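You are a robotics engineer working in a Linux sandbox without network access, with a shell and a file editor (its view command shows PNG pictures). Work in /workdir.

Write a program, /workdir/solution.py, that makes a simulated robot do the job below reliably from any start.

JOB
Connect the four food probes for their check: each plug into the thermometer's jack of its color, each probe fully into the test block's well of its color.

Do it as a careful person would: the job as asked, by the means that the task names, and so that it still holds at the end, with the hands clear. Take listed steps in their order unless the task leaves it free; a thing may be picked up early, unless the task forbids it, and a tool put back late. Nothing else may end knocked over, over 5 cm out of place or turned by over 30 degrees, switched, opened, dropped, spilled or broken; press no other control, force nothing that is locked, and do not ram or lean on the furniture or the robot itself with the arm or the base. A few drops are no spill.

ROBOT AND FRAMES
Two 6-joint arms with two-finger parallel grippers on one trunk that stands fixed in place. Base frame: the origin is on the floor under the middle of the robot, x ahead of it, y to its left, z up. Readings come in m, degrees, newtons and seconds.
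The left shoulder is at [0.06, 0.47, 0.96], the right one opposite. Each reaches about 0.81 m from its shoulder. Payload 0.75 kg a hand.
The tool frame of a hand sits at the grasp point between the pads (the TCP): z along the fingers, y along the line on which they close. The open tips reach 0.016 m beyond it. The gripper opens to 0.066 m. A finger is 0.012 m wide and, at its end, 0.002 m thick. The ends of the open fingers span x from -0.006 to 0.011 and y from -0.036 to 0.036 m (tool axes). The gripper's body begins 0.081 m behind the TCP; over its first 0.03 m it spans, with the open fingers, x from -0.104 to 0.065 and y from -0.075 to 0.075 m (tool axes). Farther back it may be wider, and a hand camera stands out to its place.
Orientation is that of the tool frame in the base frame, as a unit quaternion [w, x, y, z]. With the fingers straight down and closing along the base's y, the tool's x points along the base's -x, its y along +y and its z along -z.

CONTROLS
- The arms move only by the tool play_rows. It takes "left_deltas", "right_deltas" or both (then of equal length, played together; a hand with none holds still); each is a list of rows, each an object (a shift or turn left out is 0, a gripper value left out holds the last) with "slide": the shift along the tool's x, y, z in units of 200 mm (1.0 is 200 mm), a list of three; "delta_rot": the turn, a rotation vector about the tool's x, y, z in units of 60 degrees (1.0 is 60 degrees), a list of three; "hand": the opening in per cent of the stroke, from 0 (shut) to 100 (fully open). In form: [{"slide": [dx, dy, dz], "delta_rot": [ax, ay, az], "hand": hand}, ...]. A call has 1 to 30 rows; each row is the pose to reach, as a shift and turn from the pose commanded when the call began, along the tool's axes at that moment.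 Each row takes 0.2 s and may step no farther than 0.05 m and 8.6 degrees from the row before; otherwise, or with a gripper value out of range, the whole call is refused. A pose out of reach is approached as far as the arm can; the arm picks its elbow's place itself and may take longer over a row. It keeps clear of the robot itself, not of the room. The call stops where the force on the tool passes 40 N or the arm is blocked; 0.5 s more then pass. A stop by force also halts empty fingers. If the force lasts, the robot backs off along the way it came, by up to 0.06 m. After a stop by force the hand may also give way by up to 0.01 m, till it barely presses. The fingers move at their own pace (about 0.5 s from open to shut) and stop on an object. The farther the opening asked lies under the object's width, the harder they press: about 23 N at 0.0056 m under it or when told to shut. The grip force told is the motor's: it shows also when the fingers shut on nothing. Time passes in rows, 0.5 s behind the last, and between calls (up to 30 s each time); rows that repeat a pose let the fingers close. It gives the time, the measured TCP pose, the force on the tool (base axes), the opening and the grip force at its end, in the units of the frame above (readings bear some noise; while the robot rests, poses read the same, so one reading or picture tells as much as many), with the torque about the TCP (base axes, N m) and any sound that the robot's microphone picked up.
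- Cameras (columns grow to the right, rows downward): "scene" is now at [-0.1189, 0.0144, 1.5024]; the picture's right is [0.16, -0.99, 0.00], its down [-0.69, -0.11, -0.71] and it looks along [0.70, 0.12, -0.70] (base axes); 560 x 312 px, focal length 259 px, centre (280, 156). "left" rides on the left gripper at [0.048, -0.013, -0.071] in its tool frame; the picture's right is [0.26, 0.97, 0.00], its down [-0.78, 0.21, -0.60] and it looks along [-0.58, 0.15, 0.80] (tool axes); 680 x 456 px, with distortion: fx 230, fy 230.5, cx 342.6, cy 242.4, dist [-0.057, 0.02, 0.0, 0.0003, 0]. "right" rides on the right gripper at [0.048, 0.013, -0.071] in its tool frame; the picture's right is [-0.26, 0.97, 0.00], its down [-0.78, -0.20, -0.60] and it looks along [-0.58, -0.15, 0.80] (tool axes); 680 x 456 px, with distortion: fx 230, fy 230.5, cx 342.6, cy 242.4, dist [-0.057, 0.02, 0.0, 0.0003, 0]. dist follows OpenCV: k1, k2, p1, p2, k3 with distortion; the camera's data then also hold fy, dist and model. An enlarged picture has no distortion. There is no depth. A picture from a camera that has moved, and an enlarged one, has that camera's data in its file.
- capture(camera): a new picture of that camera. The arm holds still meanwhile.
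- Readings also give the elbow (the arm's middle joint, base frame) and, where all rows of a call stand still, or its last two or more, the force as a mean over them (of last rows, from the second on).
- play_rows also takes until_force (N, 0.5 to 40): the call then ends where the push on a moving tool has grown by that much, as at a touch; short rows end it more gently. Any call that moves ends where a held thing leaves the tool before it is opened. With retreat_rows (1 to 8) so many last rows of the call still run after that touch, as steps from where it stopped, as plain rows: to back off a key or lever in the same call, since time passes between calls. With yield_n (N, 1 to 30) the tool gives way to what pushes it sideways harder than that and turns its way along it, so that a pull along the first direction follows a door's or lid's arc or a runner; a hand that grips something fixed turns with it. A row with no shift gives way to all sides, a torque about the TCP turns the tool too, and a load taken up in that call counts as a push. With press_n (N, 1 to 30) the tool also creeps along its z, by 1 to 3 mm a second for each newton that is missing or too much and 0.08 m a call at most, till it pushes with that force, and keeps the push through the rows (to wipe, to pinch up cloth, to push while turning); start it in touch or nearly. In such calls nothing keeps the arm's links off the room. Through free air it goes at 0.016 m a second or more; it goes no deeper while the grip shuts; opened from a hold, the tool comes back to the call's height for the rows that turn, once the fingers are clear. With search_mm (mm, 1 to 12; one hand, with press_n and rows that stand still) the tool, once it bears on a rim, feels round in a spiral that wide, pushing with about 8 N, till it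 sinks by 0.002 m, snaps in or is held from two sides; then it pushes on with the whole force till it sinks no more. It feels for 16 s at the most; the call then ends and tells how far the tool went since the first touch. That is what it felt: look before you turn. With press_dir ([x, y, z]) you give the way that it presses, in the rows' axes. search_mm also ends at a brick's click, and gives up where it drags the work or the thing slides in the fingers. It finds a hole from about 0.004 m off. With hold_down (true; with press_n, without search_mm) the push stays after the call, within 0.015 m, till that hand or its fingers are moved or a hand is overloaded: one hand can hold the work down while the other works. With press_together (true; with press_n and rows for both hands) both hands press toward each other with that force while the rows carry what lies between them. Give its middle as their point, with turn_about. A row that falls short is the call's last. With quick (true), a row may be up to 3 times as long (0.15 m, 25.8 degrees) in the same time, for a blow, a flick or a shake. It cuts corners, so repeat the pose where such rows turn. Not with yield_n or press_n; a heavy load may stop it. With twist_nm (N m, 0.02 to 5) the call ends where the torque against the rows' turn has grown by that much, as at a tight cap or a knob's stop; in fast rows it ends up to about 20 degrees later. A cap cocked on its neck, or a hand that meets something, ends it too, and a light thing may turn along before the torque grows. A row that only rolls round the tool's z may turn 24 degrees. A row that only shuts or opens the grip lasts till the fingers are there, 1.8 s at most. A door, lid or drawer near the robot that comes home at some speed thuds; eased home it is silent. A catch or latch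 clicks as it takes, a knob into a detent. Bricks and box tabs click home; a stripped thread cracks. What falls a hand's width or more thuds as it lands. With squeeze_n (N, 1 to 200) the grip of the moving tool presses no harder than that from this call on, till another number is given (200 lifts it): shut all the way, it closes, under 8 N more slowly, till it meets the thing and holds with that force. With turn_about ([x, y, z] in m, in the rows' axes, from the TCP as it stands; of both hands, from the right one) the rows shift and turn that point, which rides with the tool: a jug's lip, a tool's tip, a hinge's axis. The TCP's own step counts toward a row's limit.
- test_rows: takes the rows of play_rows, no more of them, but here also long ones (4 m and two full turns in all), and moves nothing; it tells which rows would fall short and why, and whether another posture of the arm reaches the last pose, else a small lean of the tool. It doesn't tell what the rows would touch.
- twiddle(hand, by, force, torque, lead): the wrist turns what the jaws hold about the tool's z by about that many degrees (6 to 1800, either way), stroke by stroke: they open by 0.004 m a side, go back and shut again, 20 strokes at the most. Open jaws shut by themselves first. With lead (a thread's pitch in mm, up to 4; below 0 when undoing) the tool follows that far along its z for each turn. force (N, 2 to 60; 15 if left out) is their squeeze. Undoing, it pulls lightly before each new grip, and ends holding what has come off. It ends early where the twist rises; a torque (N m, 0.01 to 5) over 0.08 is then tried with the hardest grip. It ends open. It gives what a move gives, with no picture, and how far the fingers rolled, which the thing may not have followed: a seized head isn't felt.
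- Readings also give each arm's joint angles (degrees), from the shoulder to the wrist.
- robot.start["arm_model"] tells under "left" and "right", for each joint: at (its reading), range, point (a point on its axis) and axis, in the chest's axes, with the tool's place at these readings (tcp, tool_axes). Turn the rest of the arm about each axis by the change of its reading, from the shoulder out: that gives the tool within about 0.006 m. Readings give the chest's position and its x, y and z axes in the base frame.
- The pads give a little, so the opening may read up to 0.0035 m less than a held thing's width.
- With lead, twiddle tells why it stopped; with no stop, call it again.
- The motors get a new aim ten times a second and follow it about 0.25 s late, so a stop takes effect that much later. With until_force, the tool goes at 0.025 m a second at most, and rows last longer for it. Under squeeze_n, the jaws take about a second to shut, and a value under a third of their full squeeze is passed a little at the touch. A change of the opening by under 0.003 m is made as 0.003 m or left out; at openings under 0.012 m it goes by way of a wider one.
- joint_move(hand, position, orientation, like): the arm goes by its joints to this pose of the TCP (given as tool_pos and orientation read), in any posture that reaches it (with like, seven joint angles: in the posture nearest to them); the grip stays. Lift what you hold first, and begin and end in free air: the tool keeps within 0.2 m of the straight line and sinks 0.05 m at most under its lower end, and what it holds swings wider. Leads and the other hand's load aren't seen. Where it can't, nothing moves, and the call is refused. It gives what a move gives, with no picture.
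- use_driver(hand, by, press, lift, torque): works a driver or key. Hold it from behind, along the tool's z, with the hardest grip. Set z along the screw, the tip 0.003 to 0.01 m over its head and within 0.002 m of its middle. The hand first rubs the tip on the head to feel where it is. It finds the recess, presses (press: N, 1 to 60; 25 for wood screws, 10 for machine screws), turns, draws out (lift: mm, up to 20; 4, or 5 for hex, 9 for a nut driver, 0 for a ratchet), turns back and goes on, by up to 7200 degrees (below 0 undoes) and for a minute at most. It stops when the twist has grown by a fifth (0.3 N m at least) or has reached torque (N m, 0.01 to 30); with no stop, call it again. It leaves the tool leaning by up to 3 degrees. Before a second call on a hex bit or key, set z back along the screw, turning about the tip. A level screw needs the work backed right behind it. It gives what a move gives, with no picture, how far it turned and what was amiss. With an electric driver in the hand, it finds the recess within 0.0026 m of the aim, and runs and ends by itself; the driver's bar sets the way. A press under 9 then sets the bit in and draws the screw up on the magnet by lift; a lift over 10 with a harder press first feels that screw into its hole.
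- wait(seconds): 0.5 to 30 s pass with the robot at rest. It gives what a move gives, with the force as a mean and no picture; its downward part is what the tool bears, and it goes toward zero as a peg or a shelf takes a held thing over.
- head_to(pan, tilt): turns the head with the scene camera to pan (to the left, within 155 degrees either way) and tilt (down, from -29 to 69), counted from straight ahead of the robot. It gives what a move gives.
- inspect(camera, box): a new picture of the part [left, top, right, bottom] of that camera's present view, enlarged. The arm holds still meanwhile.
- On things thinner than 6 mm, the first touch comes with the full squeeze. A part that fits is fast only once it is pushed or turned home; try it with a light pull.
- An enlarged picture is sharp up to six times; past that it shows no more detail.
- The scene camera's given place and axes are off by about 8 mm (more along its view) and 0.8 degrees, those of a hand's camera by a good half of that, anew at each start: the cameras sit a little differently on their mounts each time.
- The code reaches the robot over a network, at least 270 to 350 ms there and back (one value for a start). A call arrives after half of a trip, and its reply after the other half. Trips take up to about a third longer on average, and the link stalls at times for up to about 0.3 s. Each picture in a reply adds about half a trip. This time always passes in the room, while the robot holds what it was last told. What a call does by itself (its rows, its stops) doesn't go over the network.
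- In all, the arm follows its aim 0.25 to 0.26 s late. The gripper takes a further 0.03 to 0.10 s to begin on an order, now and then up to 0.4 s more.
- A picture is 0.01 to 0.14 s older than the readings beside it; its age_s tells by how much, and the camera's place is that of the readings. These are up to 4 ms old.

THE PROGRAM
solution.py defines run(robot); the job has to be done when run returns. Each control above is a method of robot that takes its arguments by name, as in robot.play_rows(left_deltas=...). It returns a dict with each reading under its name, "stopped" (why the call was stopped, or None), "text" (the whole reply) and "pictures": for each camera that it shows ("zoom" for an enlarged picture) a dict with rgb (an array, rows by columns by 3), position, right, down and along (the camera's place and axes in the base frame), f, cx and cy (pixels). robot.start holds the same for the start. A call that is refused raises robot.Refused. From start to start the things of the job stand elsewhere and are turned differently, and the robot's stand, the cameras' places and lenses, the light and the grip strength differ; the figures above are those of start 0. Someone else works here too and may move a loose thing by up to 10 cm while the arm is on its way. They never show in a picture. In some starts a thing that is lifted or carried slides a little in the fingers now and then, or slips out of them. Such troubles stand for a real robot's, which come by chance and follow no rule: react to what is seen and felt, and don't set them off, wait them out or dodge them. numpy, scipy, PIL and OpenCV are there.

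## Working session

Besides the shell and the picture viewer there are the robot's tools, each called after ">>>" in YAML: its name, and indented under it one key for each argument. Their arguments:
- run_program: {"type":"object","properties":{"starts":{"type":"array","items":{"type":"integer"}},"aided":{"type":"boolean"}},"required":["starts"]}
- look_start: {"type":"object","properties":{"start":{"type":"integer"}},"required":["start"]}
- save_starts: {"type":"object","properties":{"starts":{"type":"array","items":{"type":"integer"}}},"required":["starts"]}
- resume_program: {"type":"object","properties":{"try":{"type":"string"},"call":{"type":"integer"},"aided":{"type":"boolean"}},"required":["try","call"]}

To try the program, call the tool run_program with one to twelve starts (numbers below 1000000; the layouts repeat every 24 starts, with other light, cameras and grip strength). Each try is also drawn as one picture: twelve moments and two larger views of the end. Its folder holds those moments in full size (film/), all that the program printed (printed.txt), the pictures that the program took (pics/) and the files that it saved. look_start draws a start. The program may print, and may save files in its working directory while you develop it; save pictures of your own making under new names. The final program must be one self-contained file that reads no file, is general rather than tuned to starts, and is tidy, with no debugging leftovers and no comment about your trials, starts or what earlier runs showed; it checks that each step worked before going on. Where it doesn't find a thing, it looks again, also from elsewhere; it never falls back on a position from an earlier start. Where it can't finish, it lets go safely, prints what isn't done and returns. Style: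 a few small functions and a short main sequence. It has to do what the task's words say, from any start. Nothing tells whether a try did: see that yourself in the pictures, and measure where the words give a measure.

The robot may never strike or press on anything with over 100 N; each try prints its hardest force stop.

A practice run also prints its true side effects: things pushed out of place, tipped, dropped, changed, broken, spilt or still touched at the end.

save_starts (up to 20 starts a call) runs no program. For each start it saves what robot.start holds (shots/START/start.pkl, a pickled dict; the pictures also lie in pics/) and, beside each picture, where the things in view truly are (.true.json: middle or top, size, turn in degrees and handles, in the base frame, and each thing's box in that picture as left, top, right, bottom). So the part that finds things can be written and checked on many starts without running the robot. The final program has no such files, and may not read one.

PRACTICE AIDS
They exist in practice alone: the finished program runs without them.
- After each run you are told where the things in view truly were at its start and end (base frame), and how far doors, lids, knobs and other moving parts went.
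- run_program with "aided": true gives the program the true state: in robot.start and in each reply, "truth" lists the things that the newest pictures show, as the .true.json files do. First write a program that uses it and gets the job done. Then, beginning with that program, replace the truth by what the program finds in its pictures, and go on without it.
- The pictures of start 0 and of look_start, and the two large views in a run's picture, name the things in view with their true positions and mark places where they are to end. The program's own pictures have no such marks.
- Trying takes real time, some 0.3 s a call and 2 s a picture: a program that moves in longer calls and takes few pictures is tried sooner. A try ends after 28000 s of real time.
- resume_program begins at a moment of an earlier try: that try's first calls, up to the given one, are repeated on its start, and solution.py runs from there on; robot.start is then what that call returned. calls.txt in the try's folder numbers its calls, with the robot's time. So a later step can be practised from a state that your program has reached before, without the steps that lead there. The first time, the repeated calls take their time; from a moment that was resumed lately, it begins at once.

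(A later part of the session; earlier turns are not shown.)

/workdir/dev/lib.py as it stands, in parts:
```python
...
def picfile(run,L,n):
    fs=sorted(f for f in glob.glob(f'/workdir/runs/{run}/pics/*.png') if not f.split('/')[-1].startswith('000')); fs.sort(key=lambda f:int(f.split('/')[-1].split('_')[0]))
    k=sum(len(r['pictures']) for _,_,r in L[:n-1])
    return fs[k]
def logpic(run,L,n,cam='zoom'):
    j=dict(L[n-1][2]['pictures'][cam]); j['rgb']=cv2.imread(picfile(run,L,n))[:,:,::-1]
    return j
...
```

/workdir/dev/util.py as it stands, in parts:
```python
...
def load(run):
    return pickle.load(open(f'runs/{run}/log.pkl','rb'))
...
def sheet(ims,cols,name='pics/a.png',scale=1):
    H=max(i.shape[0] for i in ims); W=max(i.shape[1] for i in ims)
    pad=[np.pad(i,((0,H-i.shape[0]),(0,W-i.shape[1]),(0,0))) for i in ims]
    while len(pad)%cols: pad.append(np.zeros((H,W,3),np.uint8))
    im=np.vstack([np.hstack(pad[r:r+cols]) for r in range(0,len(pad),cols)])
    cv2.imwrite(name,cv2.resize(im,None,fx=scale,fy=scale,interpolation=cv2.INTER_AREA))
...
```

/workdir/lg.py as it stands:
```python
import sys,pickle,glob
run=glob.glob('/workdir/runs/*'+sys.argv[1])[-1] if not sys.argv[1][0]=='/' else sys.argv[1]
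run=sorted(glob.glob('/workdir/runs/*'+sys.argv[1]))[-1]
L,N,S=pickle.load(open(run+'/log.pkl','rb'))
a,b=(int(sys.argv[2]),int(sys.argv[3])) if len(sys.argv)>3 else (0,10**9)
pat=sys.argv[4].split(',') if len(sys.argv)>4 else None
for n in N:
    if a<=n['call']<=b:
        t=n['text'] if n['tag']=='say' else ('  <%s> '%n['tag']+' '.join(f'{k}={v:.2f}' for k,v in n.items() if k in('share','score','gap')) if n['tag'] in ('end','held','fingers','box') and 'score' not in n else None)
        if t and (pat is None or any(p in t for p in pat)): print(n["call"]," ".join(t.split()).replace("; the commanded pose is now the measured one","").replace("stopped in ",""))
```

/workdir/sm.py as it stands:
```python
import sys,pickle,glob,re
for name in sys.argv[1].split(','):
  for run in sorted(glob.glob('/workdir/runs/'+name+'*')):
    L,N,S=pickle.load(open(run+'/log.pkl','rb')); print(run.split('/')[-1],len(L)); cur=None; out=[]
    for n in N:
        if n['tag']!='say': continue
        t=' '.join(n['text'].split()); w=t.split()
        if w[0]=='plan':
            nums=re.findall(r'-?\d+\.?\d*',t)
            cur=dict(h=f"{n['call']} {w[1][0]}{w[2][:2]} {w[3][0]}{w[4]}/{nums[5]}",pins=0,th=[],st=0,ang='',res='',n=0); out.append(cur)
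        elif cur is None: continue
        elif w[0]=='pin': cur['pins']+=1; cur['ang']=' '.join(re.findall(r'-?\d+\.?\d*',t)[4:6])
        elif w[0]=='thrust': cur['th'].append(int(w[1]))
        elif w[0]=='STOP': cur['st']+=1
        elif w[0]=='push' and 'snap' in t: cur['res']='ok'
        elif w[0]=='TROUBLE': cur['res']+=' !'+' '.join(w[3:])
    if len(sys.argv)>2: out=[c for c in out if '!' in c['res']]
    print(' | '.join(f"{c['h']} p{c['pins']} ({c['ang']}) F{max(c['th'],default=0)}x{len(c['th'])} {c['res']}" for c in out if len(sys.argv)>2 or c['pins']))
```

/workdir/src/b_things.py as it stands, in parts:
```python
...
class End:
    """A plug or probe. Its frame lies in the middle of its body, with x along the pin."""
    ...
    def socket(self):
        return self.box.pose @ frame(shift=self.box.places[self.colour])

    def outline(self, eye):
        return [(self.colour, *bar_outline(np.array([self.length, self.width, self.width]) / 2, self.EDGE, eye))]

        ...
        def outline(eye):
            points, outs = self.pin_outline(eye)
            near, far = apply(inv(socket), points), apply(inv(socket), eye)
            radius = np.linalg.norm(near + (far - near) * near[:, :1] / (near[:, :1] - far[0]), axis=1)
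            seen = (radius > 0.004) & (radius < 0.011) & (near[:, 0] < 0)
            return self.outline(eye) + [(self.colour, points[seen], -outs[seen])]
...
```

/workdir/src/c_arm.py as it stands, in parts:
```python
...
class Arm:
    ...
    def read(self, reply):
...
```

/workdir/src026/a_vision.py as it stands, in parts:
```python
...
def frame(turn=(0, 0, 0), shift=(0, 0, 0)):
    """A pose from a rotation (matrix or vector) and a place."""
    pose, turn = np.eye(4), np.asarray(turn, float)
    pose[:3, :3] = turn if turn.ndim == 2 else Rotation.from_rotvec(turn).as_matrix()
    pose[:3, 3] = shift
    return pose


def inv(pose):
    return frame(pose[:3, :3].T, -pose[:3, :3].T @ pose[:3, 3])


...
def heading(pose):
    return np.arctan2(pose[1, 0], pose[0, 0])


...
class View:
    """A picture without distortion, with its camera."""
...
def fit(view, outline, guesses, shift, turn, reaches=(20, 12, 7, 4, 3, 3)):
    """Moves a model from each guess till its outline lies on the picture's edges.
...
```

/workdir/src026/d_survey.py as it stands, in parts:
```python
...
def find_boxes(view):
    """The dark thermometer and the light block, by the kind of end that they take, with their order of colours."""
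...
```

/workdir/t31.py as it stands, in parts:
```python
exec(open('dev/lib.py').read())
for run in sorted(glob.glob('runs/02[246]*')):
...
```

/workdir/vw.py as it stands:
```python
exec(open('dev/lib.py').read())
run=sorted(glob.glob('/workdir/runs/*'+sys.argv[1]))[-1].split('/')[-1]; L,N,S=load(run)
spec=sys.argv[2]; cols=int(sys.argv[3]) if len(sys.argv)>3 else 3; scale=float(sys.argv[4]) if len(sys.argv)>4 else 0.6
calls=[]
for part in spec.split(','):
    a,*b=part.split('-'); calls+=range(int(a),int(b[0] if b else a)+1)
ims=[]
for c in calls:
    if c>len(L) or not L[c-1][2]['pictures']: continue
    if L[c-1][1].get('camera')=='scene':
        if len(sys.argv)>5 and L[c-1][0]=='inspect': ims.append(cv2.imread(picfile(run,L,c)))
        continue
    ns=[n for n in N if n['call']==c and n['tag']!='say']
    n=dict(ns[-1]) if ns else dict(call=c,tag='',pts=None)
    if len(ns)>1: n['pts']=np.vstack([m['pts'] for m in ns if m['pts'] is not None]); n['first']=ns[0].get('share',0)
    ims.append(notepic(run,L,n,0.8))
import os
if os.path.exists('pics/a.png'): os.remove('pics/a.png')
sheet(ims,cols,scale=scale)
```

>>> run_program:
  starts: [80,79]

```text
start 80: the program ran to its end; ended at 709 s after 459 calls; force stops 0; side effects: none; picture: runs/032_start80/film.png
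truly, at the start (base frame, m): yellow lead middle [0.271, 0.116, 0.913]; yellow plug middle [0.271, 0.366, 0.916], turned -71.0 degrees; yellow probe middle [0.272, -0.161, 0.917], turned -150.0 degrees; blue lead middle [0.314, 0.068, 0.913]; blue plug middle [0.317, 0.318, 0.916], turned -82.0 degrees; blue probe middle [0.31, -0.208, 0.917], turned -176.0 degrees; red lead middle [0.335, -0.06, 0.913]; red plug middle [0.354, 0.19, 0.916], turned 94.0 degrees; red probe middle [0.311, -0.335, 0.917], turned 38.0 degrees; green lead middle [0.412, 0.024, 0.913]; green plug middle [0.418, 0.272, 0.918], turned -92.0 degrees; green probe middle [0.403, -0.252, 0.917], turned -148.0 degrees; bench thermometer middle [0.448, 0.111, 0.939], turned -79.0 degrees; test block middle [0.467, -0.132, 0.938], turned -89.0 degrees; pomegranate middle [0.6, -0.145, 0.954], turned -90.0 degrees; measuring jug middle [0.625, -0.01, 0.982], turned 20.0 degrees
truly, at the end (base frame, m): yellow lead middle [0.31, -0.015, 0.926]; yellow plug middle [0.424, 0.144, 0.94], turned 13.0 degrees; yellow probe middle [0.427, -0.186, 0.94], turned -152.0 degrees; blue lead middle [0.291, -0.033, 0.922]; blue plug middle [0.424, 0.072, 0.94], turned 88.0 degrees; blue probe middle [0.428, -0.15, 0.94], turned -108.0 degrees; red lead middle [0.304, 0.036, 0.921]; red plug middle [0.424, 0.18, 0.94], turned -35.0 degrees; red probe middle [0.428, -0.114, 0.94], turned -118.0 degrees; green lead middle [0.365, 0.039, 0.928]; green plug middle [0.424, 0.108, 0.94], turned -148.0 degrees; green probe middle [0.428, -0.078, 0.94], turned -90.0 degrees
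truly, parts that move: steel roll-top box lid turns from 0 (shut) to 78 (open) degrees: -0 at the start, -0 to -0 on the way, -0 at the end
green probe: something lies in the fingers' way
yellow probe: it can't be lined up with its socket
All plugs and probes are seated.

start 79: the program ran to its end; ended at 652 s after 421 calls; force stops 0; side effects: none; picture: runs/032_start79/film.png
truly, at the start (base frame, m): yellow lead middle [0.299, -0.092, 0.913]; yellow plug middle [0.298, 0.158, 0.916], turned -70.0 degrees; yellow probe middle [0.301, -0.368, 0.917], turned -149.0 degrees; blue lead middle [0.323, 0.014, 0.913]; blue plug middle [0.302, 0.264, 0.916], turned -77.0 degrees; blue probe middle [0.347, -0.261, 0.917], turned -149.0 degrees; red lead middle [0.392, -0.039, 0.913]; red plug middle [0.392, 0.211, 0.916], turned -115.0 degrees; red probe middle [0.39, -0.315, 0.917], turned -41.0 degrees; green lead middle [0.46, 0.041, 0.913]; green plug middle [0.482, 0.29, 0.916], turned -110.0 degrees; green probe middle [0.439, -0.234, 0.917], turned 34.0 degrees; bench thermometer middle [0.513, 0.083, 0.939], turned -92.0 degrees; test block middle [0.514, -0.225, 0.938], turned -92.0 degrees; pomegranate middle [0.65, -0.195, 0.954], turned -90.0 degrees; measuring jug middle [0.675, -0.06, 0.982], turned 20.0 degrees
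truly, at the end (base frame, m): yellow lead middle [0.38, -0.087, 0.933]; yellow plug middle [0.474, 0.102, 0.94], turned -59.0 degrees; yellow probe middle [0.478, -0.28, 0.94], turned -126.0 degrees; blue lead middle [0.347, -0.099, 0.923]; blue plug middle [0.472, 0.03, 0.94], turned 86.0 degrees; blue probe middle [0.478, -0.244, 0.94], turned -133.0 degrees; red lead middle [0.368, -0.033, 0.92]; red plug middle [0.473, 0.138, 0.94], turned -73.0 degrees; red probe middle [0.478, -0.208, 0.94], turned -140.0 degrees; green lead middle [0.352, -0.029, 0.923]; green plug middle [0.474, 0.066, 0.94], turned -78.0 degrees; green probe middle [0.478, -0.173, 0.94], turned -90.0 degrees; test block middle [0.524, -0.226, 0.938], turned -90.0 degrees
truly, parts that move: steel roll-top box lid turns from 0 (shut) to 78 (open) degrees: -0 at the start, -0 to -0 on the way, -0 at the end
All plugs and probes are seated.
```

```bash
cd /workdir; python3 sm.py 032 | cut -c1-900; python3 lg.py 032_start79 60 125 | cut -c1-170; python3 - <<'E'
import pickle,numpy as np
for run in ('032_start79','032_start80'):
    L,N,S=pickle.load(open(f'/workdir/runs/{run}/log.pkl','rb'))
    print([(i+1,r['heard']) for i,(n,k,r) in enumerate(L) if r.get('heard')])
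E
```

```text
032_start79 421
32 bpl l15/-5. p4 (0.3 -0.2) F20x2 ok | 75 bpl r36/5. p4 (-0.3 -0.3) F15x2 ok | 133 ypl l12/0. p8 (0. -0.1) F15x2 ok | 190 rpl l12/0. p3 (0. -0.4) F15x1 ok | 253 gpr r12/0. p4 (-0.2 -0.1) F20x5 ok | 295 rpr r12/0. p3 (-0.5 -0.) F25x6 ok | 336 bpr r12/0. p3 (-0.7 0.4) F15x5 ok | 376 ypr r12/0. p4 (-0.1 0.1) F20x7 ok
032_start80 459
40 bpl l12/0. p3 (-0.2 -0.8) F15x1 ok | 81 bpl r36/10. p4 (0.2 -0.7) F15x2 ok | 138 ypl l12/0. p4 (-0.4 -0.3) F20x2 ok | 176 rpl l12/0. p3 (-0.8 -0.2) F30x4 ok | 253 gpr r12/0. p3 (0.2 1.5) F25x5 ok | 295 rpr r12/0. p4 (-0. 0.3) F25x6 ok | 341 bpr r12/0. p3 (-0.2 0.1) F20x3 ok | 381 ypr r12/0. p6 (-0.4 0.6) F0x0  !it can't be lined up with its socket | 417 ypr r12/0. p3 (-1.3 -0.1) F25x6 ok
60 pin [ 8.1 -0. -0.8] [-10.1 0.3 -0.2] slip [ 0. -0. -0.] [ 0. 0. -0.] 0.88 0.5
61 push [ 7.9 -2.2 -0.7] [-6.7 4.5 0.4] 0.03
61 thrust 15
62 push [10.7 -2.6 -1.7] [-2.9 -3.4 3. ] 0.029
62 thrust 20
63 push [13.6 -2.6 -1.7] [-8.4 1.6 0.6] snap 0.028
64 ease [13.4 -2.9 -1.6] [-8. 7.4 3. ]
72 rest plug 0.0002 True
72 plan green plug left 12 0 [0. 0. 0.] [0. 0. 0.] at [ -1.5 196.5 -23.5] [ 0. 0. 90.]
74 <box> share=1.00
74 box [-0. -2.1 -0.1] [-0.1 -1. -0.1] offset [-13. -6. -2.] skew [0. 0. 0.] [-2.1 -3.5 2.6] 0.94
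75 plan blue plug right 36 29 [0. 0. 0.] [5. 0. 0.] at [-14. -54. 0.] [0. 0. 0.]
77 <fingers> share=0.93
79 <box> share=1.00
79 box [11.9 3.3 3.7] [-0.2 -1.1 2. ] offset [-13. -1. -3.] skew [0. 0. 0.] [1. 0.9 1.8] 0.82
81 settle [ 0.2 1.3 -0.9] [-0.6 -0.4 -0.1] [-1.5 -1.5 -0.1]
82 gap 0.0118
83 settle [ 4.9 -1.7 10.6] [ 0.6 0.5 -0.4] [ 1.3 0.1 -2.9]
84 settle [ 6.8 -2.3 6.5] [1.4 0.9 0.1] [ 1.3 2.8 -5.8]
85 settle [ 6.7 -2. 6.7] [0.7 0.7 0.2] [ 0.8 4.2 -5. ]
86 settle [ 5.6 -1.6 7.1] [ 0.4 0.5 -0.2] [ 1. 3.6 -8.4]
89 <end> share=0.81
89 end [ 9. 12. -4.4] [3.6 0. 1.4]
89 crowd [-0.005 -0.001 -0.008] [0.01, 0.01, 0.01]
89 lean [0. 0. 0.] [0. 0. 0.]
91 <end> share=0.84
91 end [-0.5 -4.4 0.3] [ 4. -0.5 1.2]
91 crowd [-0.005 -0.001 -0.008] [0.0, 0.0, 0.01]
92 settle [ 1.3 0.6 -2.4] [0.2 0. 0.1] [-1.4 -0.6 0.8]
93 settle [ 1.4 0.1 -1.4] [ 0.1 0.1 -0.1] [-3.9 0.3 2.9]
94 settle [ 1.4 0. -1.4] [ 0.1 0.1 -0.1] [-0.1 -2. 5.5]
95 settle [ 1.6 -0.2 -1.3] [0.3 0.2 0.4] [ 1.3 -2.7 7.6]
96 gap 0.0118
98 <held> share=0.69 gap=11.80
98 hold [-0. 0.2 1.2] [-0. -1. -0.2] foreign 0.0
98 tips -5.4 -4.4
99 pulled [ 3.3 -1.9 0.1]
107 <held> share=0.50 gap=11.80
107 hold [-0.2 -0. 0.4] [-0.2 1.3 0.1] foreign 0.0
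107 tips -5.1 -4.9
109 pin [-15.1 -12.7 12.4] [ 0.5 0.6 -0.4] slip [-0. 0. 0.] [-0.1 0.2 -0. ] 0.95 0.5
109 miss [ 0. -12. 1.3]
111 pin [-7.8 -0.2 4. ] [ 0. 0.2 -0.5] slip [-0.1 -0. 0.1] [-0.1 0.2 -0. ] 0.92 0.47
111 miss [ 0. -0.1 -1.6]
113 pin [-6.3 -1.8 4.8] [-0.1 -0.2 -0. ] slip [ 0.1 0. -0.1] [-0. -0.2 -0.1] 0.95 0.44
113 miss [ 0. -1.9 0.3]
115 push [ 2.6 -0.9 -0.7] [-0.6 3.2 -0.2] 0.045
116 push [ 4. -0.6 -0.8] [-3. 3. 0.4] 0.044
117 push [ 5.3 -0.8 -0.9] [-5.5 3.9 -0.3] 0.043
118 push [ 7.9 -1.5 -0.9] [-5.6 3. -0.3] 0.042
119 pin [ 5.1 0.2 -0.7] [-0.1 -0.3 -0.3] slip [-0.1 -0. 0.1] [-0. -0.1 -0.1] 0.97 0.4
120 push [ 8.7 -2.1 -1. ] [-6. 6.4 0.8] 0.039
121 push [11.1 -1.6 -0.8] [-5.3 2.6 0.5] 0.038
122 push [12.2 -2. -1.1] [-10.1 5. 0.3] 0.037
122 thrust 15
123 push [17.1 -1.2 -1. ] [-4.1 -1.7 4.2] 0.036
123 thrust 15
124 push [19.2 -1.6 -0.7] [-10.3 2.4 -0.3] snap 0.032
125 ease [18.9 -1.7 -0.5] [-2.4 2.8 2. ]
[(63, 'snap'), (124, 'snap'), (181, 'snap'), (221, 'snap'), (286, 'snap'), (327, 'snap'), (367, 'snap'), (412, 'snap')]
[(69, 'snap'), (129, 'snap'), (167, 'snap'), (206, 'snap'), (286, 'snap'), (332, 'snap'), (372, 'snap'), (450, 'snap')]
```

View /workdir/runs/032_start79/film.png

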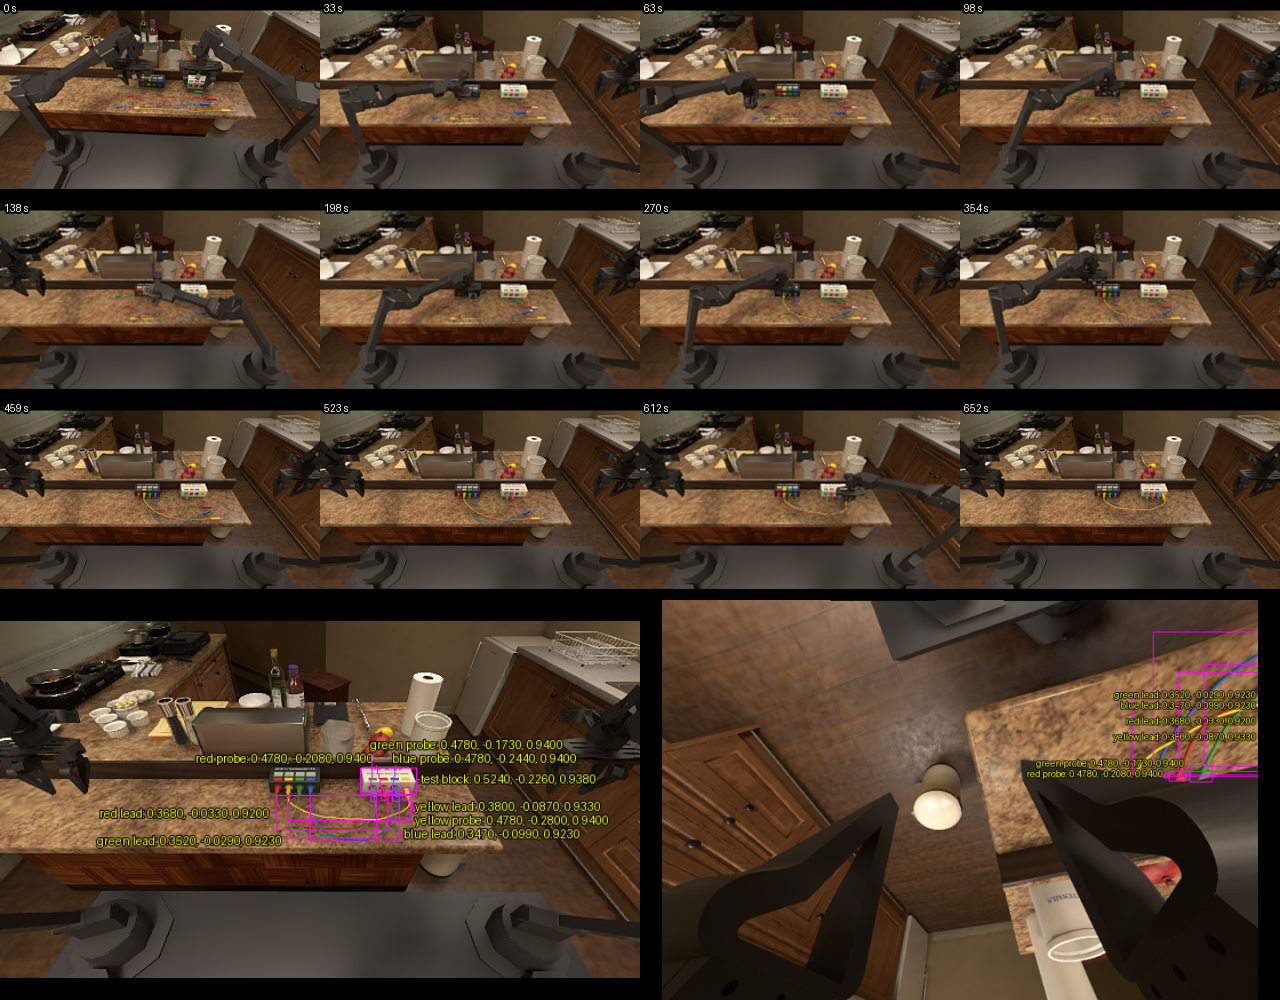

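```bash
cd /workdir; python3 - <<'E'
exec(open('dev/lib.py').read())
ims=[]
for run,cs in (('032_start79',(74,109,135,192)),('032_start80',(80,114,140,178))):
    L,N,S=load(run)
    for c in cs:
        k=min(i+1 for i in range(c-1,len(L)) if L[i][2]['pictures'])
        im=cv2.imread(picfile(run,L,k)); im=(255*(im/255)**0.7).astype(np.uint8); cv2.putText(im,f'{run} {k}',(3,20),0,0.7,(255,255,0),2); ims.append(im)
sheet(ims,4,scale=0.72)
E
```

```text
(no output)
```

View /workdir/pics/a.png

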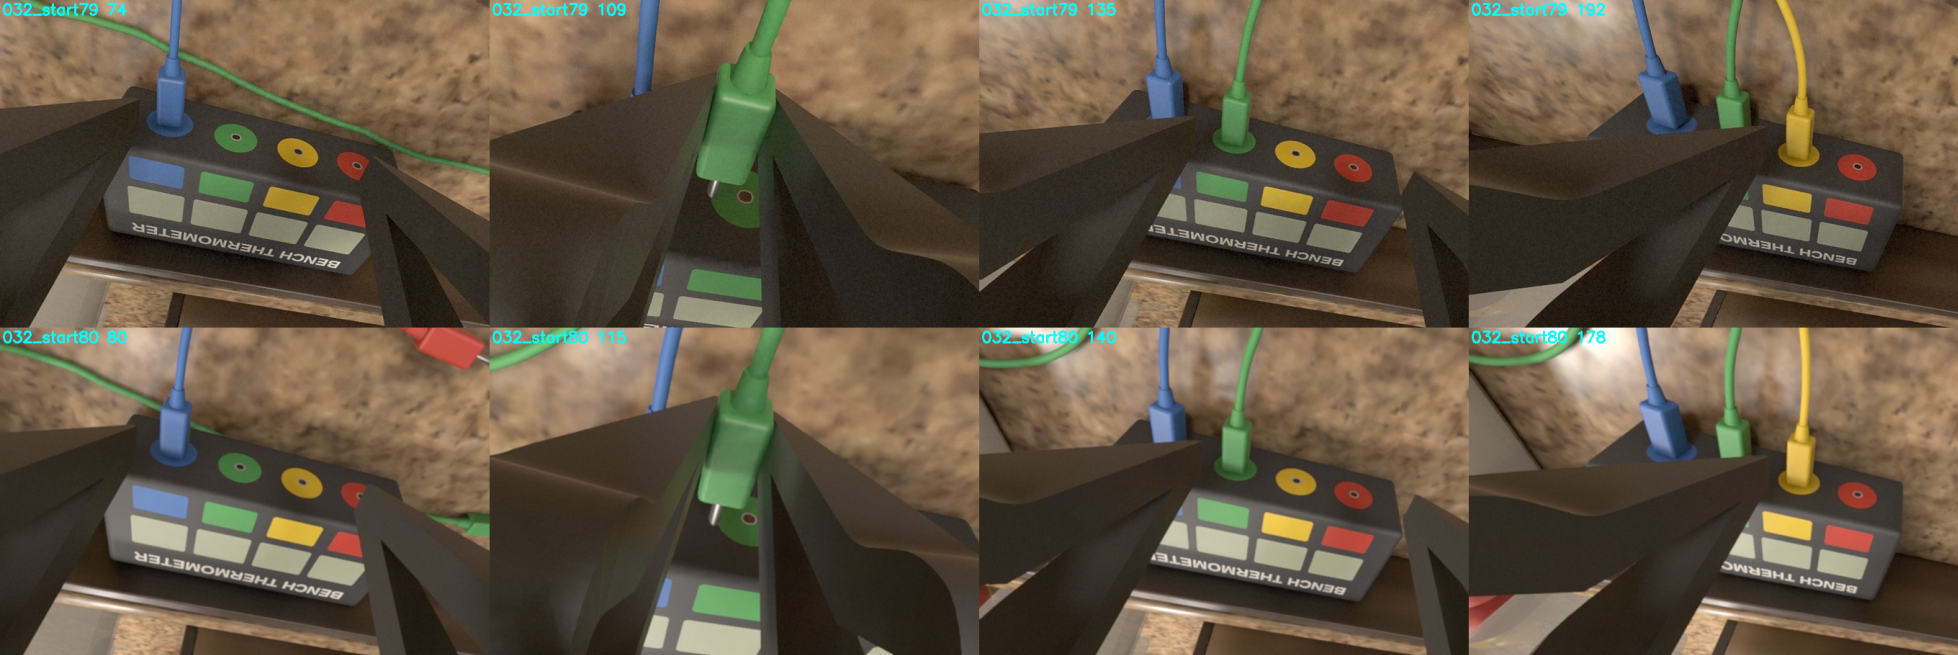

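```bash
cd /workdir; python3 lg.py 032_start80 86 108 "settle,pulled,gap" | cut -c1-170; python3 lg.py 032_start80 236 262 | cut -c1-170;  python3 lg.py 032_start80 381 412 "pin,miss,TROU,hold,tips"| cut -c1-170; python3 lg.py 032_start79 253 268 "end,lean,settle,gap,hold,tips,plan"| cut -c1-170; python3 vw.py 032_start80 243,245,258,260,396-408 4 0.6
```

```text
87 settle [ 1.7 -0.5 -1.3] [0.1 0. 0.1] [-1.8 -4.5 0.1]
88 settle [0.8 1.3 0.7] [-0.1 -0.1 0.3] [-2.4 -7.5 -1.6]
89 gap 0.0119
90 settle [ 3.9 -3.1 11. ] [ 0.6 0.3 -0.5] [-0.1 -0.3 -3.9]
91 settle [ 5.7 -3.2 9. ] [ 0.8 0.7 -0.6] [ 3.9 4.9 -6.9]
92 settle [ 6.5 -3.5 7.4] [1.1 0.8 0.4] [ 3.7 7.5 -4.7]
93 settle [ 5.9 -2.8 6.6] [1. 0.6 0.1] [ 2.3 5.3 -10.2]
99 settle [-2.1 -2.2 1.8] [ 0. 0. -0.5] [0.1 0.2 4. ]
100 settle [-2.1 -2.2 1.9] [ 0.3 -0.1 -0.1] [1.7 0.2 2.4]
101 settle [2.1 1.5 0.9] [-0.3 -0.2 0.3] [-1.3 1.5 -0.1]
102 gap 0.0119
104 <held> share=0.75 gap=11.90
105 pulled [ 2.6 -2.8 -0.2]
237 rest probe 0.0017 False
237 plan green probe right 12 0 [0. 0. 0.] [0. 0. 0.] at [-40.8 -71.6 -23. ] [ -0. -0. -108.4]
239 <box> share=0.97
239 box [ 3.6 -4.2 -4.4] [-0. -0.4 -0.6] offset [-14. 5. -2.] skew [0. 0. 0.] [ 0.8 1.4 -4.5] 0.78
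242 <end> share=0.90
242 end [11.2 -5.2 -5.7] [ 1. -3. 2.9]
242 crowd [-0.005 0.007 -0.016 0.001 -0.011] [0.01, 0.01, 0.01, 0.01, 0.01]
242 lean [0. 0. 0.] [0. 0. 0.]
244 <end> share=0.91
244 end [ 0.7 -0.4 2.8] [ 1.4 1. -0.6]
244 crowd [-0.005 0.007 -0.016 0.001 -0.011] [0.0, 0.02, 0.0, 0.01, 0.0]
245 settle [ 1.2 2.3 -9.6] [-0.3 1.1 0.5] [-3.1 0. 9.7]
248 TROUBLE green probe something lies in the fingers' way
253 rest probe 0.0017 False
253 plan green probe right 12 0 [0. 0. 0.] [0. 0. 0.] at [-40.9 -72.7 -23. ] [ -0. -0. -108.4]
255 <box> share=0.98
255 box [ 0. -0.3 0.5] [ 0. -0. 0.1] offset [-14. 5. -2.] skew [0. 0. 0.] [ 0.9 1.4 -4.4] 0.78
258 <end> share=0.87
258 end [ 9.2 -5.7 -5.1] [ 0. -1.3 2.5]
258 crowd [ 0.007 -0.016 0.001 -0.011 -0.005] [0.01, 0.01, 0.01, 0.01, 0.02]
258 lean [0. 0. 0.] [0. 0. 0.]
260 <end> share=0.89
260 end [ 1. -0.2 2.7] [ 0.3 1.7 -0.4]
260 crowd [ 0.007 -0.016 0.001 -0.011 -0.005] [0.01, 0.0, 0.0, 0.0, 0.0]
261 settle [ 1.2 2.1 -3.8] [-0. 0.6 0.6] [-0.6 0.3 6.7]
262 settle [ 1.2 0.6 -1.1] [-0.1 0.1 0.2] [-3.2 -1.3 7.8]
392 hold [-0.1 1.6 -0. ] [ 0.2 1.9 -0.4] foreign 0.0
392 tips -3.6 -5.4
395 hold [-0. -0. -0.1] [ 0.3 -0.4 -0.2] foreign 0.0
395 tips -3.6 -5.3
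397 pin [-24.4 7.7 14.7] [ 0.5 0.1 -0.1] slip [ 0. 0. -0.1] [ 0.1 -0.1 0.1] 0.38 0.85
397 miss [0. 5. 1.1]
399 pin [-11.8 2.9 6.7] [ 0.3 -0.1 -0.1] slip [ 0. -0. 0.] [ 0.2 0. -0.1] 0.35 0.86
399 miss [0. 1.9 0.2]
401 pin [-10.9 2.5 4. ] [0. 0.3 0.3] slip [ 0. -0. -0.] [ 0.1 0. -0. ] 0.36 0.86
401 miss [ 0. 1.7 -2. ]
403 pin [-5.7 2.4 3.3] [ 0.3 -0.1 0.6] slip [ 0. -0. -0.1] [ 0.1 -0.1 0.1] 0.35 0.86
403 miss [0. 2.4 0.1]
405 pin [-14.4 2.6 5.6] [0.1 0.1 0.2] slip [0. 0. 0.] [ 0. -0. 0.] 0.35 0.85
405 miss [ 0. 1.2 -2.4]
407 pin [0.2 1.8 2.3] [ 0.3 -0.4 0.6] slip [-0.1 0. 0. ] [-0. -0.4 0.1] 0.36 0.86
407 miss [0. 2.5 2.5]
412 TROUBLE yellow probe it can't be lined up with its socket
253 plan green probe right 12 0 [0. 0. 0.] [0. 0. 0.] at [-44.9 -18.8 -23. ] [ -0. -0. -111.2]
258 <end> share=0.92
258 end [ 5.7 -3.8 -3.4] [ 2.2 -1.9 1.8]
258 lean [0. 0. 0.] [0. 0. 0.]
260 <end> share=0.90
260 end [-0.2 -0.7 1.7] [ 1.6 0.1 -0.1]
261 settle [-2.4 -2.9 0.2] [ 0.2 -0.1 0.1] [0.9 1.7 2.3]
262 gap 0.0127
264 <held> share=0.81 gap=12.70
264 hold [ 1.9 -2.9 0.7] [ 0.1 -0.2 0.2] foreign 0.01
264 tips -3.4 -5.1
267 <held> share=0.89 gap=12.70
267 hold [-0. 0. 0.] [ 0.3 -0.3 -0.4] foreign 0.0
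267 tips -3.4 -5.1
```

View /workdir/pics/a.png

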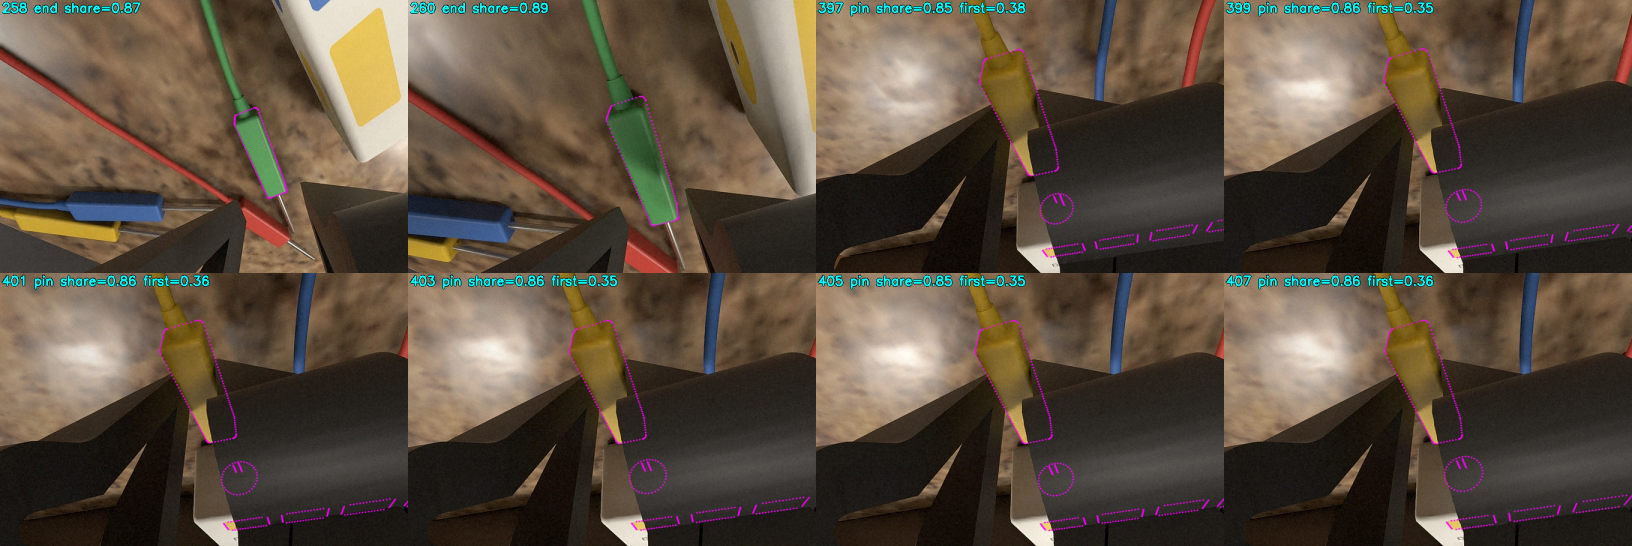

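```bash
cd /workdir; cat > t32.py <<'E'
exec(open('dev/lib.py').read())
rows=[]; first=[]
for run in sorted(glob.glob('runs/02[246]*')+glob.glob('runs/03[2-9]*')):
    run=run[5:]; L,N,S=load(run); prev=None; out=[]
    for n in N:
        if n['tag']=='say' and n['text'].startswith('plan'): prev=None; who=n['text'].split()[1][0]+n['text'].split()[2][:2]+n['text'].split()[3][0]
        if n['tag']=='socket':
            if prev is not None: rows.append((min(n['share'],prev['share']),*(1e3*(n['pose'][:3,3]-prev['pose'][:3,3]))))
            else: out.append(f"{who}:{n['share']:.2f}")
            if n['share']<0.6 and prev is not None: out[-1]+=f",{n['share']:.2f}"
            prev=n
    print(run,*[o for o in out if ',' in o or float(o[-4:])<0.7])
R=np.array(rows)
for a,b in ((0,.3),(.3,.4),(.4,.5),(.5,.6),(.6,.7),(.7,.8),(.8,.9),(.9,1.1)):
    r=R[(R[:,0]>=a)&(R[:,0]<b),1:]
    if len(r): print(a,len(r),np.round(np.median(np.abs(r),0),1),np.round(np.percentile(np.abs(r),90,axis=0),1))
E
python3 t32.py
```

```text
022_start76
022_start77 ypll:0.69 rpll:0.61,0.45
022_start85
022_start88
022_start89
022_start91 bpll:0.22,0.19
024_start109 gpll:0.58 rpll:0.63,0.53
024_start72
024_start73 yprr:0.00 yprr:0.64
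024_start74
024_start75
024_start78
024_start79 gpll:0.00 gpll:0.00
024_start80 gpll:0.00
024_start81 yprr:0.00 yprr:0.11 yprr:0.00 yprr:0.10 yprr:0.00 yprr:0.00
024_start94
026_start79
026_start80 bprr:0.65 yprr:0.58,0.34,0.32,0.58
026_start81
026_start85
032_start79
032_start80 rprr:0.68 bprr:0.69 yprr:0.38,0.35,0.36,0.35,0.35,0.36 yprr:0.69,0.47
0 1 [3.9 0.2 1.7] [3.9 0.2 1.7]
0.3 8 [4.1 1.  1.2] [5.6 1.3 1.7]
0.4 4 [2.7 0.3 1.7] [3.4 0.9 2.1]
0.5 3 [0.5 0.5 0.4] [0.7 0.6 0.6]
0.6 15 [0.2 0.1 0.1] [0.5 0.6 0.3]
0.7 7 [0.2 0.3 0.1] [0.5 0.7 0.2]
0.8 65 [0.2 0.2 0.1] [0.5 0.4 0.3]
0.9 260 [0.2 0.2 0.2] [0.5 0.5 0.4]
```

```bash
cd /workdir; cat > t33.py <<'E'
exec(open('dev/lib.py').read())
from multiprocessing import Pool
def one(run):
    L,N,S=load(run)
    cs=[i+1 for i,(n,k,r) in enumerate(L) if n=='inspect' and k['camera']=='scene']; out=[]
    for a,b in list(zip(cs[::2],cs[1::2]))[-1:]:
        t=[logpic(run,L,n) for n in (a,b)]; view=View({**t[0],'rgb':np.hstack([x['rgb'] for x in t])}); bx=find_boxes(view)
        if not bx: continue
        for k in bx:
            box=bx[k]; box.free=[]
            box.pose=fit(view, box.outline(), [box.pose], [0.004, 0.004, 1e-5], [1e-4, 1e-4, 0.1], (3,3))[0]
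            for c in box.places:
                e=End(k,c); e.box=box; g=e.socket@e.home
                p,sh=fit(view,e.outline,[g@frame(X*r,X*x) for r in (0,.4,-.4) for x in (0,-0.003)],[0.004,0.001,1e-4],[0.3,0.003,0.003],(4,3,3))
                out.append(((inv(g)@p)[0,3]*1e3,sh))
    return run,out
runs=[r[5:] for r in sorted(glob.glob('runs/02[246]*')+glob.glob('runs/03[2-9]*')) if 'All plugs' in open(r+'/printed.txt').read()]
with Pool(4) as p:
    for run,out in p.map(one,runs): print(run,' '.join(f'{x:5.1f}/{s:.1f}' for x,s in out))
E
python3 t33.py
```

```text
022_start76   3.7/0.7   4.2/0.8  -1.2/0.8  -0.7/0.9   4.9/0.7   4.6/0.7   5.2/0.7   5.8/0.7
022_start77   2.2/0.7   3.7/0.7   4.0/0.8   3.8/0.8   6.0/0.6  -0.6/0.6   5.4/0.6   6.2/0.6
022_start88   5.8/0.7   5.4/0.8  -2.0/0.8  -2.9/0.9   3.5/0.7   5.3/0.7   0.1/0.7  -0.9/0.7
022_start91   2.3/0.7   3.9/0.7   3.7/0.7  -0.0/0.8   5.9/0.6   5.9/0.7   5.4/0.7   5.1/0.7
024_start109   2.3/0.8  -1.6/0.8  -2.6/0.9  -1.8/0.8   5.7/0.7   6.0/0.7   6.0/0.6   6.0/0.7
024_start72   5.0/0.8   4.1/0.8   4.9/0.8  -3.2/0.9   0.3/0.7  -0.9/0.6   0.1/0.6   5.9/0.7
024_start73   4.7/0.7   4.4/0.8   3.3/0.8  -0.6/0.7   5.1/0.6   5.1/0.7   5.7/0.7   5.9/0.7
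024_start74   2.6/0.8   4.3/0.8   4.0/0.8  -1.6/0.8   5.5/0.7   5.9/0.7   5.3/0.7   5.8/0.7
024_start75   4.6/0.7   4.4/0.8   3.5/0.8  -2.8/0.8   3.2/0.6   4.3/0.7   4.4/0.7   5.1/0.7
024_start78   4.6/0.8   4.9/0.8   0.8/0.8   4.3/0.9   4.4/0.6   5.7/0.6   6.1/0.7   5.5/0.7
024_start94   4.8/0.7  -2.4/0.8  -2.9/0.8  -2.1/0.8   4.7/0.7  -0.4/0.7   4.9/0.7   4.6/0.7
026_start81   3.8/0.7   3.9/0.8   4.0/0.7   3.7/0.8   6.2/0.7   6.2/0.7   5.3/0.7   6.4/0.7
026_start85   4.8/0.8   4.5/0.8   3.7/0.8   0.4/0.8   6.0/0.7   5.8/0.7   6.8/0.7   6.5/0.7
032_start79   5.0/0.7   5.4/0.7   4.9/0.8   1.6/0.7   7.0/0.7   6.5/0.7   5.9/0.6   5.5/0.7
032_start80   4.5/0.8   4.2/0.8   3.5/0.8  -1.9/0.8   4.6/0.7   5.6/0.7   5.9/0.7   6.2/0.7
```

```bash
cd /workdir; cat > t34.py <<'E'
exec(open('dev/lib.py').read())
for run in sorted(glob.glob('runs/02[246]*')+glob.glob('runs/03[2-9]*')):
    run=run[5:]; L,N,S=load(run)
    B=[n for n in N if n['tag']=='box' and 'score' in n]
    pairs=[sorted((a['pose'],b['pose']),key=lambda p:-p[1,3]) for a,b in zip(B[::2],B[1::2]) if a['call']==b['call']]
    out=[]
    for p,q in zip(pairs,pairs[1:]):
        s=''
        for i in (0,1):
            d=(q[i][:3,3]-p[i][:3,3])*1e3; a=np.degrees(heading(q[i])-heading(p[i]))
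            if d[0]<-3 or (abs(d[1])>6 and d[0]<3): s+=f"{'LR'[i]}({d[0]:.0f},{d[1]:.0f},{a:.0f})"
        out.append(s or '.')
    print(run,' '.join(out))
E
python3 t34.py
```

```text
022_start76 . . . . . . . . . . .
022_start77 . . . . . . . . . . .
022_start85 . . . . . . . . . . . . . . . . . . . . . . . . . . . . . . . . . . . . . . . . . . . . . . .
022_start88 . . . . . . . . . . . .
022_start89 . . . . . . . . . . . . . . .
022_start91 . . . . . . . . . . .
024_start109 . . . . . . . . . . . . .
024_start72 . . . . . . . . . .
024_start73 . . . . . . . . . . .
024_start74 . . . . . . . . . .
024_start75 . . . . . . . . . .
024_start78 . . . . . . . . . . . .
024_start79 . . L(-31,-35,29) . L(-6,-100,-55) . . L(-4,-4,-4)
024_start80 . . L(-34,-111,-30) . . L(-6,-1,-9)
024_start81 . . . . . . . . . . . . . . . . .
024_start94 . . . . . . . . . .
026_start79 . . . . . . . . . . . . . . .
026_start80 . . L(-11,3,8) . L(-21,15,2) . . . . . . . . . . . . . . . . . . . . . .
026_start81 . . . . . . . . . . . .
026_start85 . . . . . . . . . .
032_start79 . . . . . . . . . .
032_start80 . . . . . . . . . . . .
```

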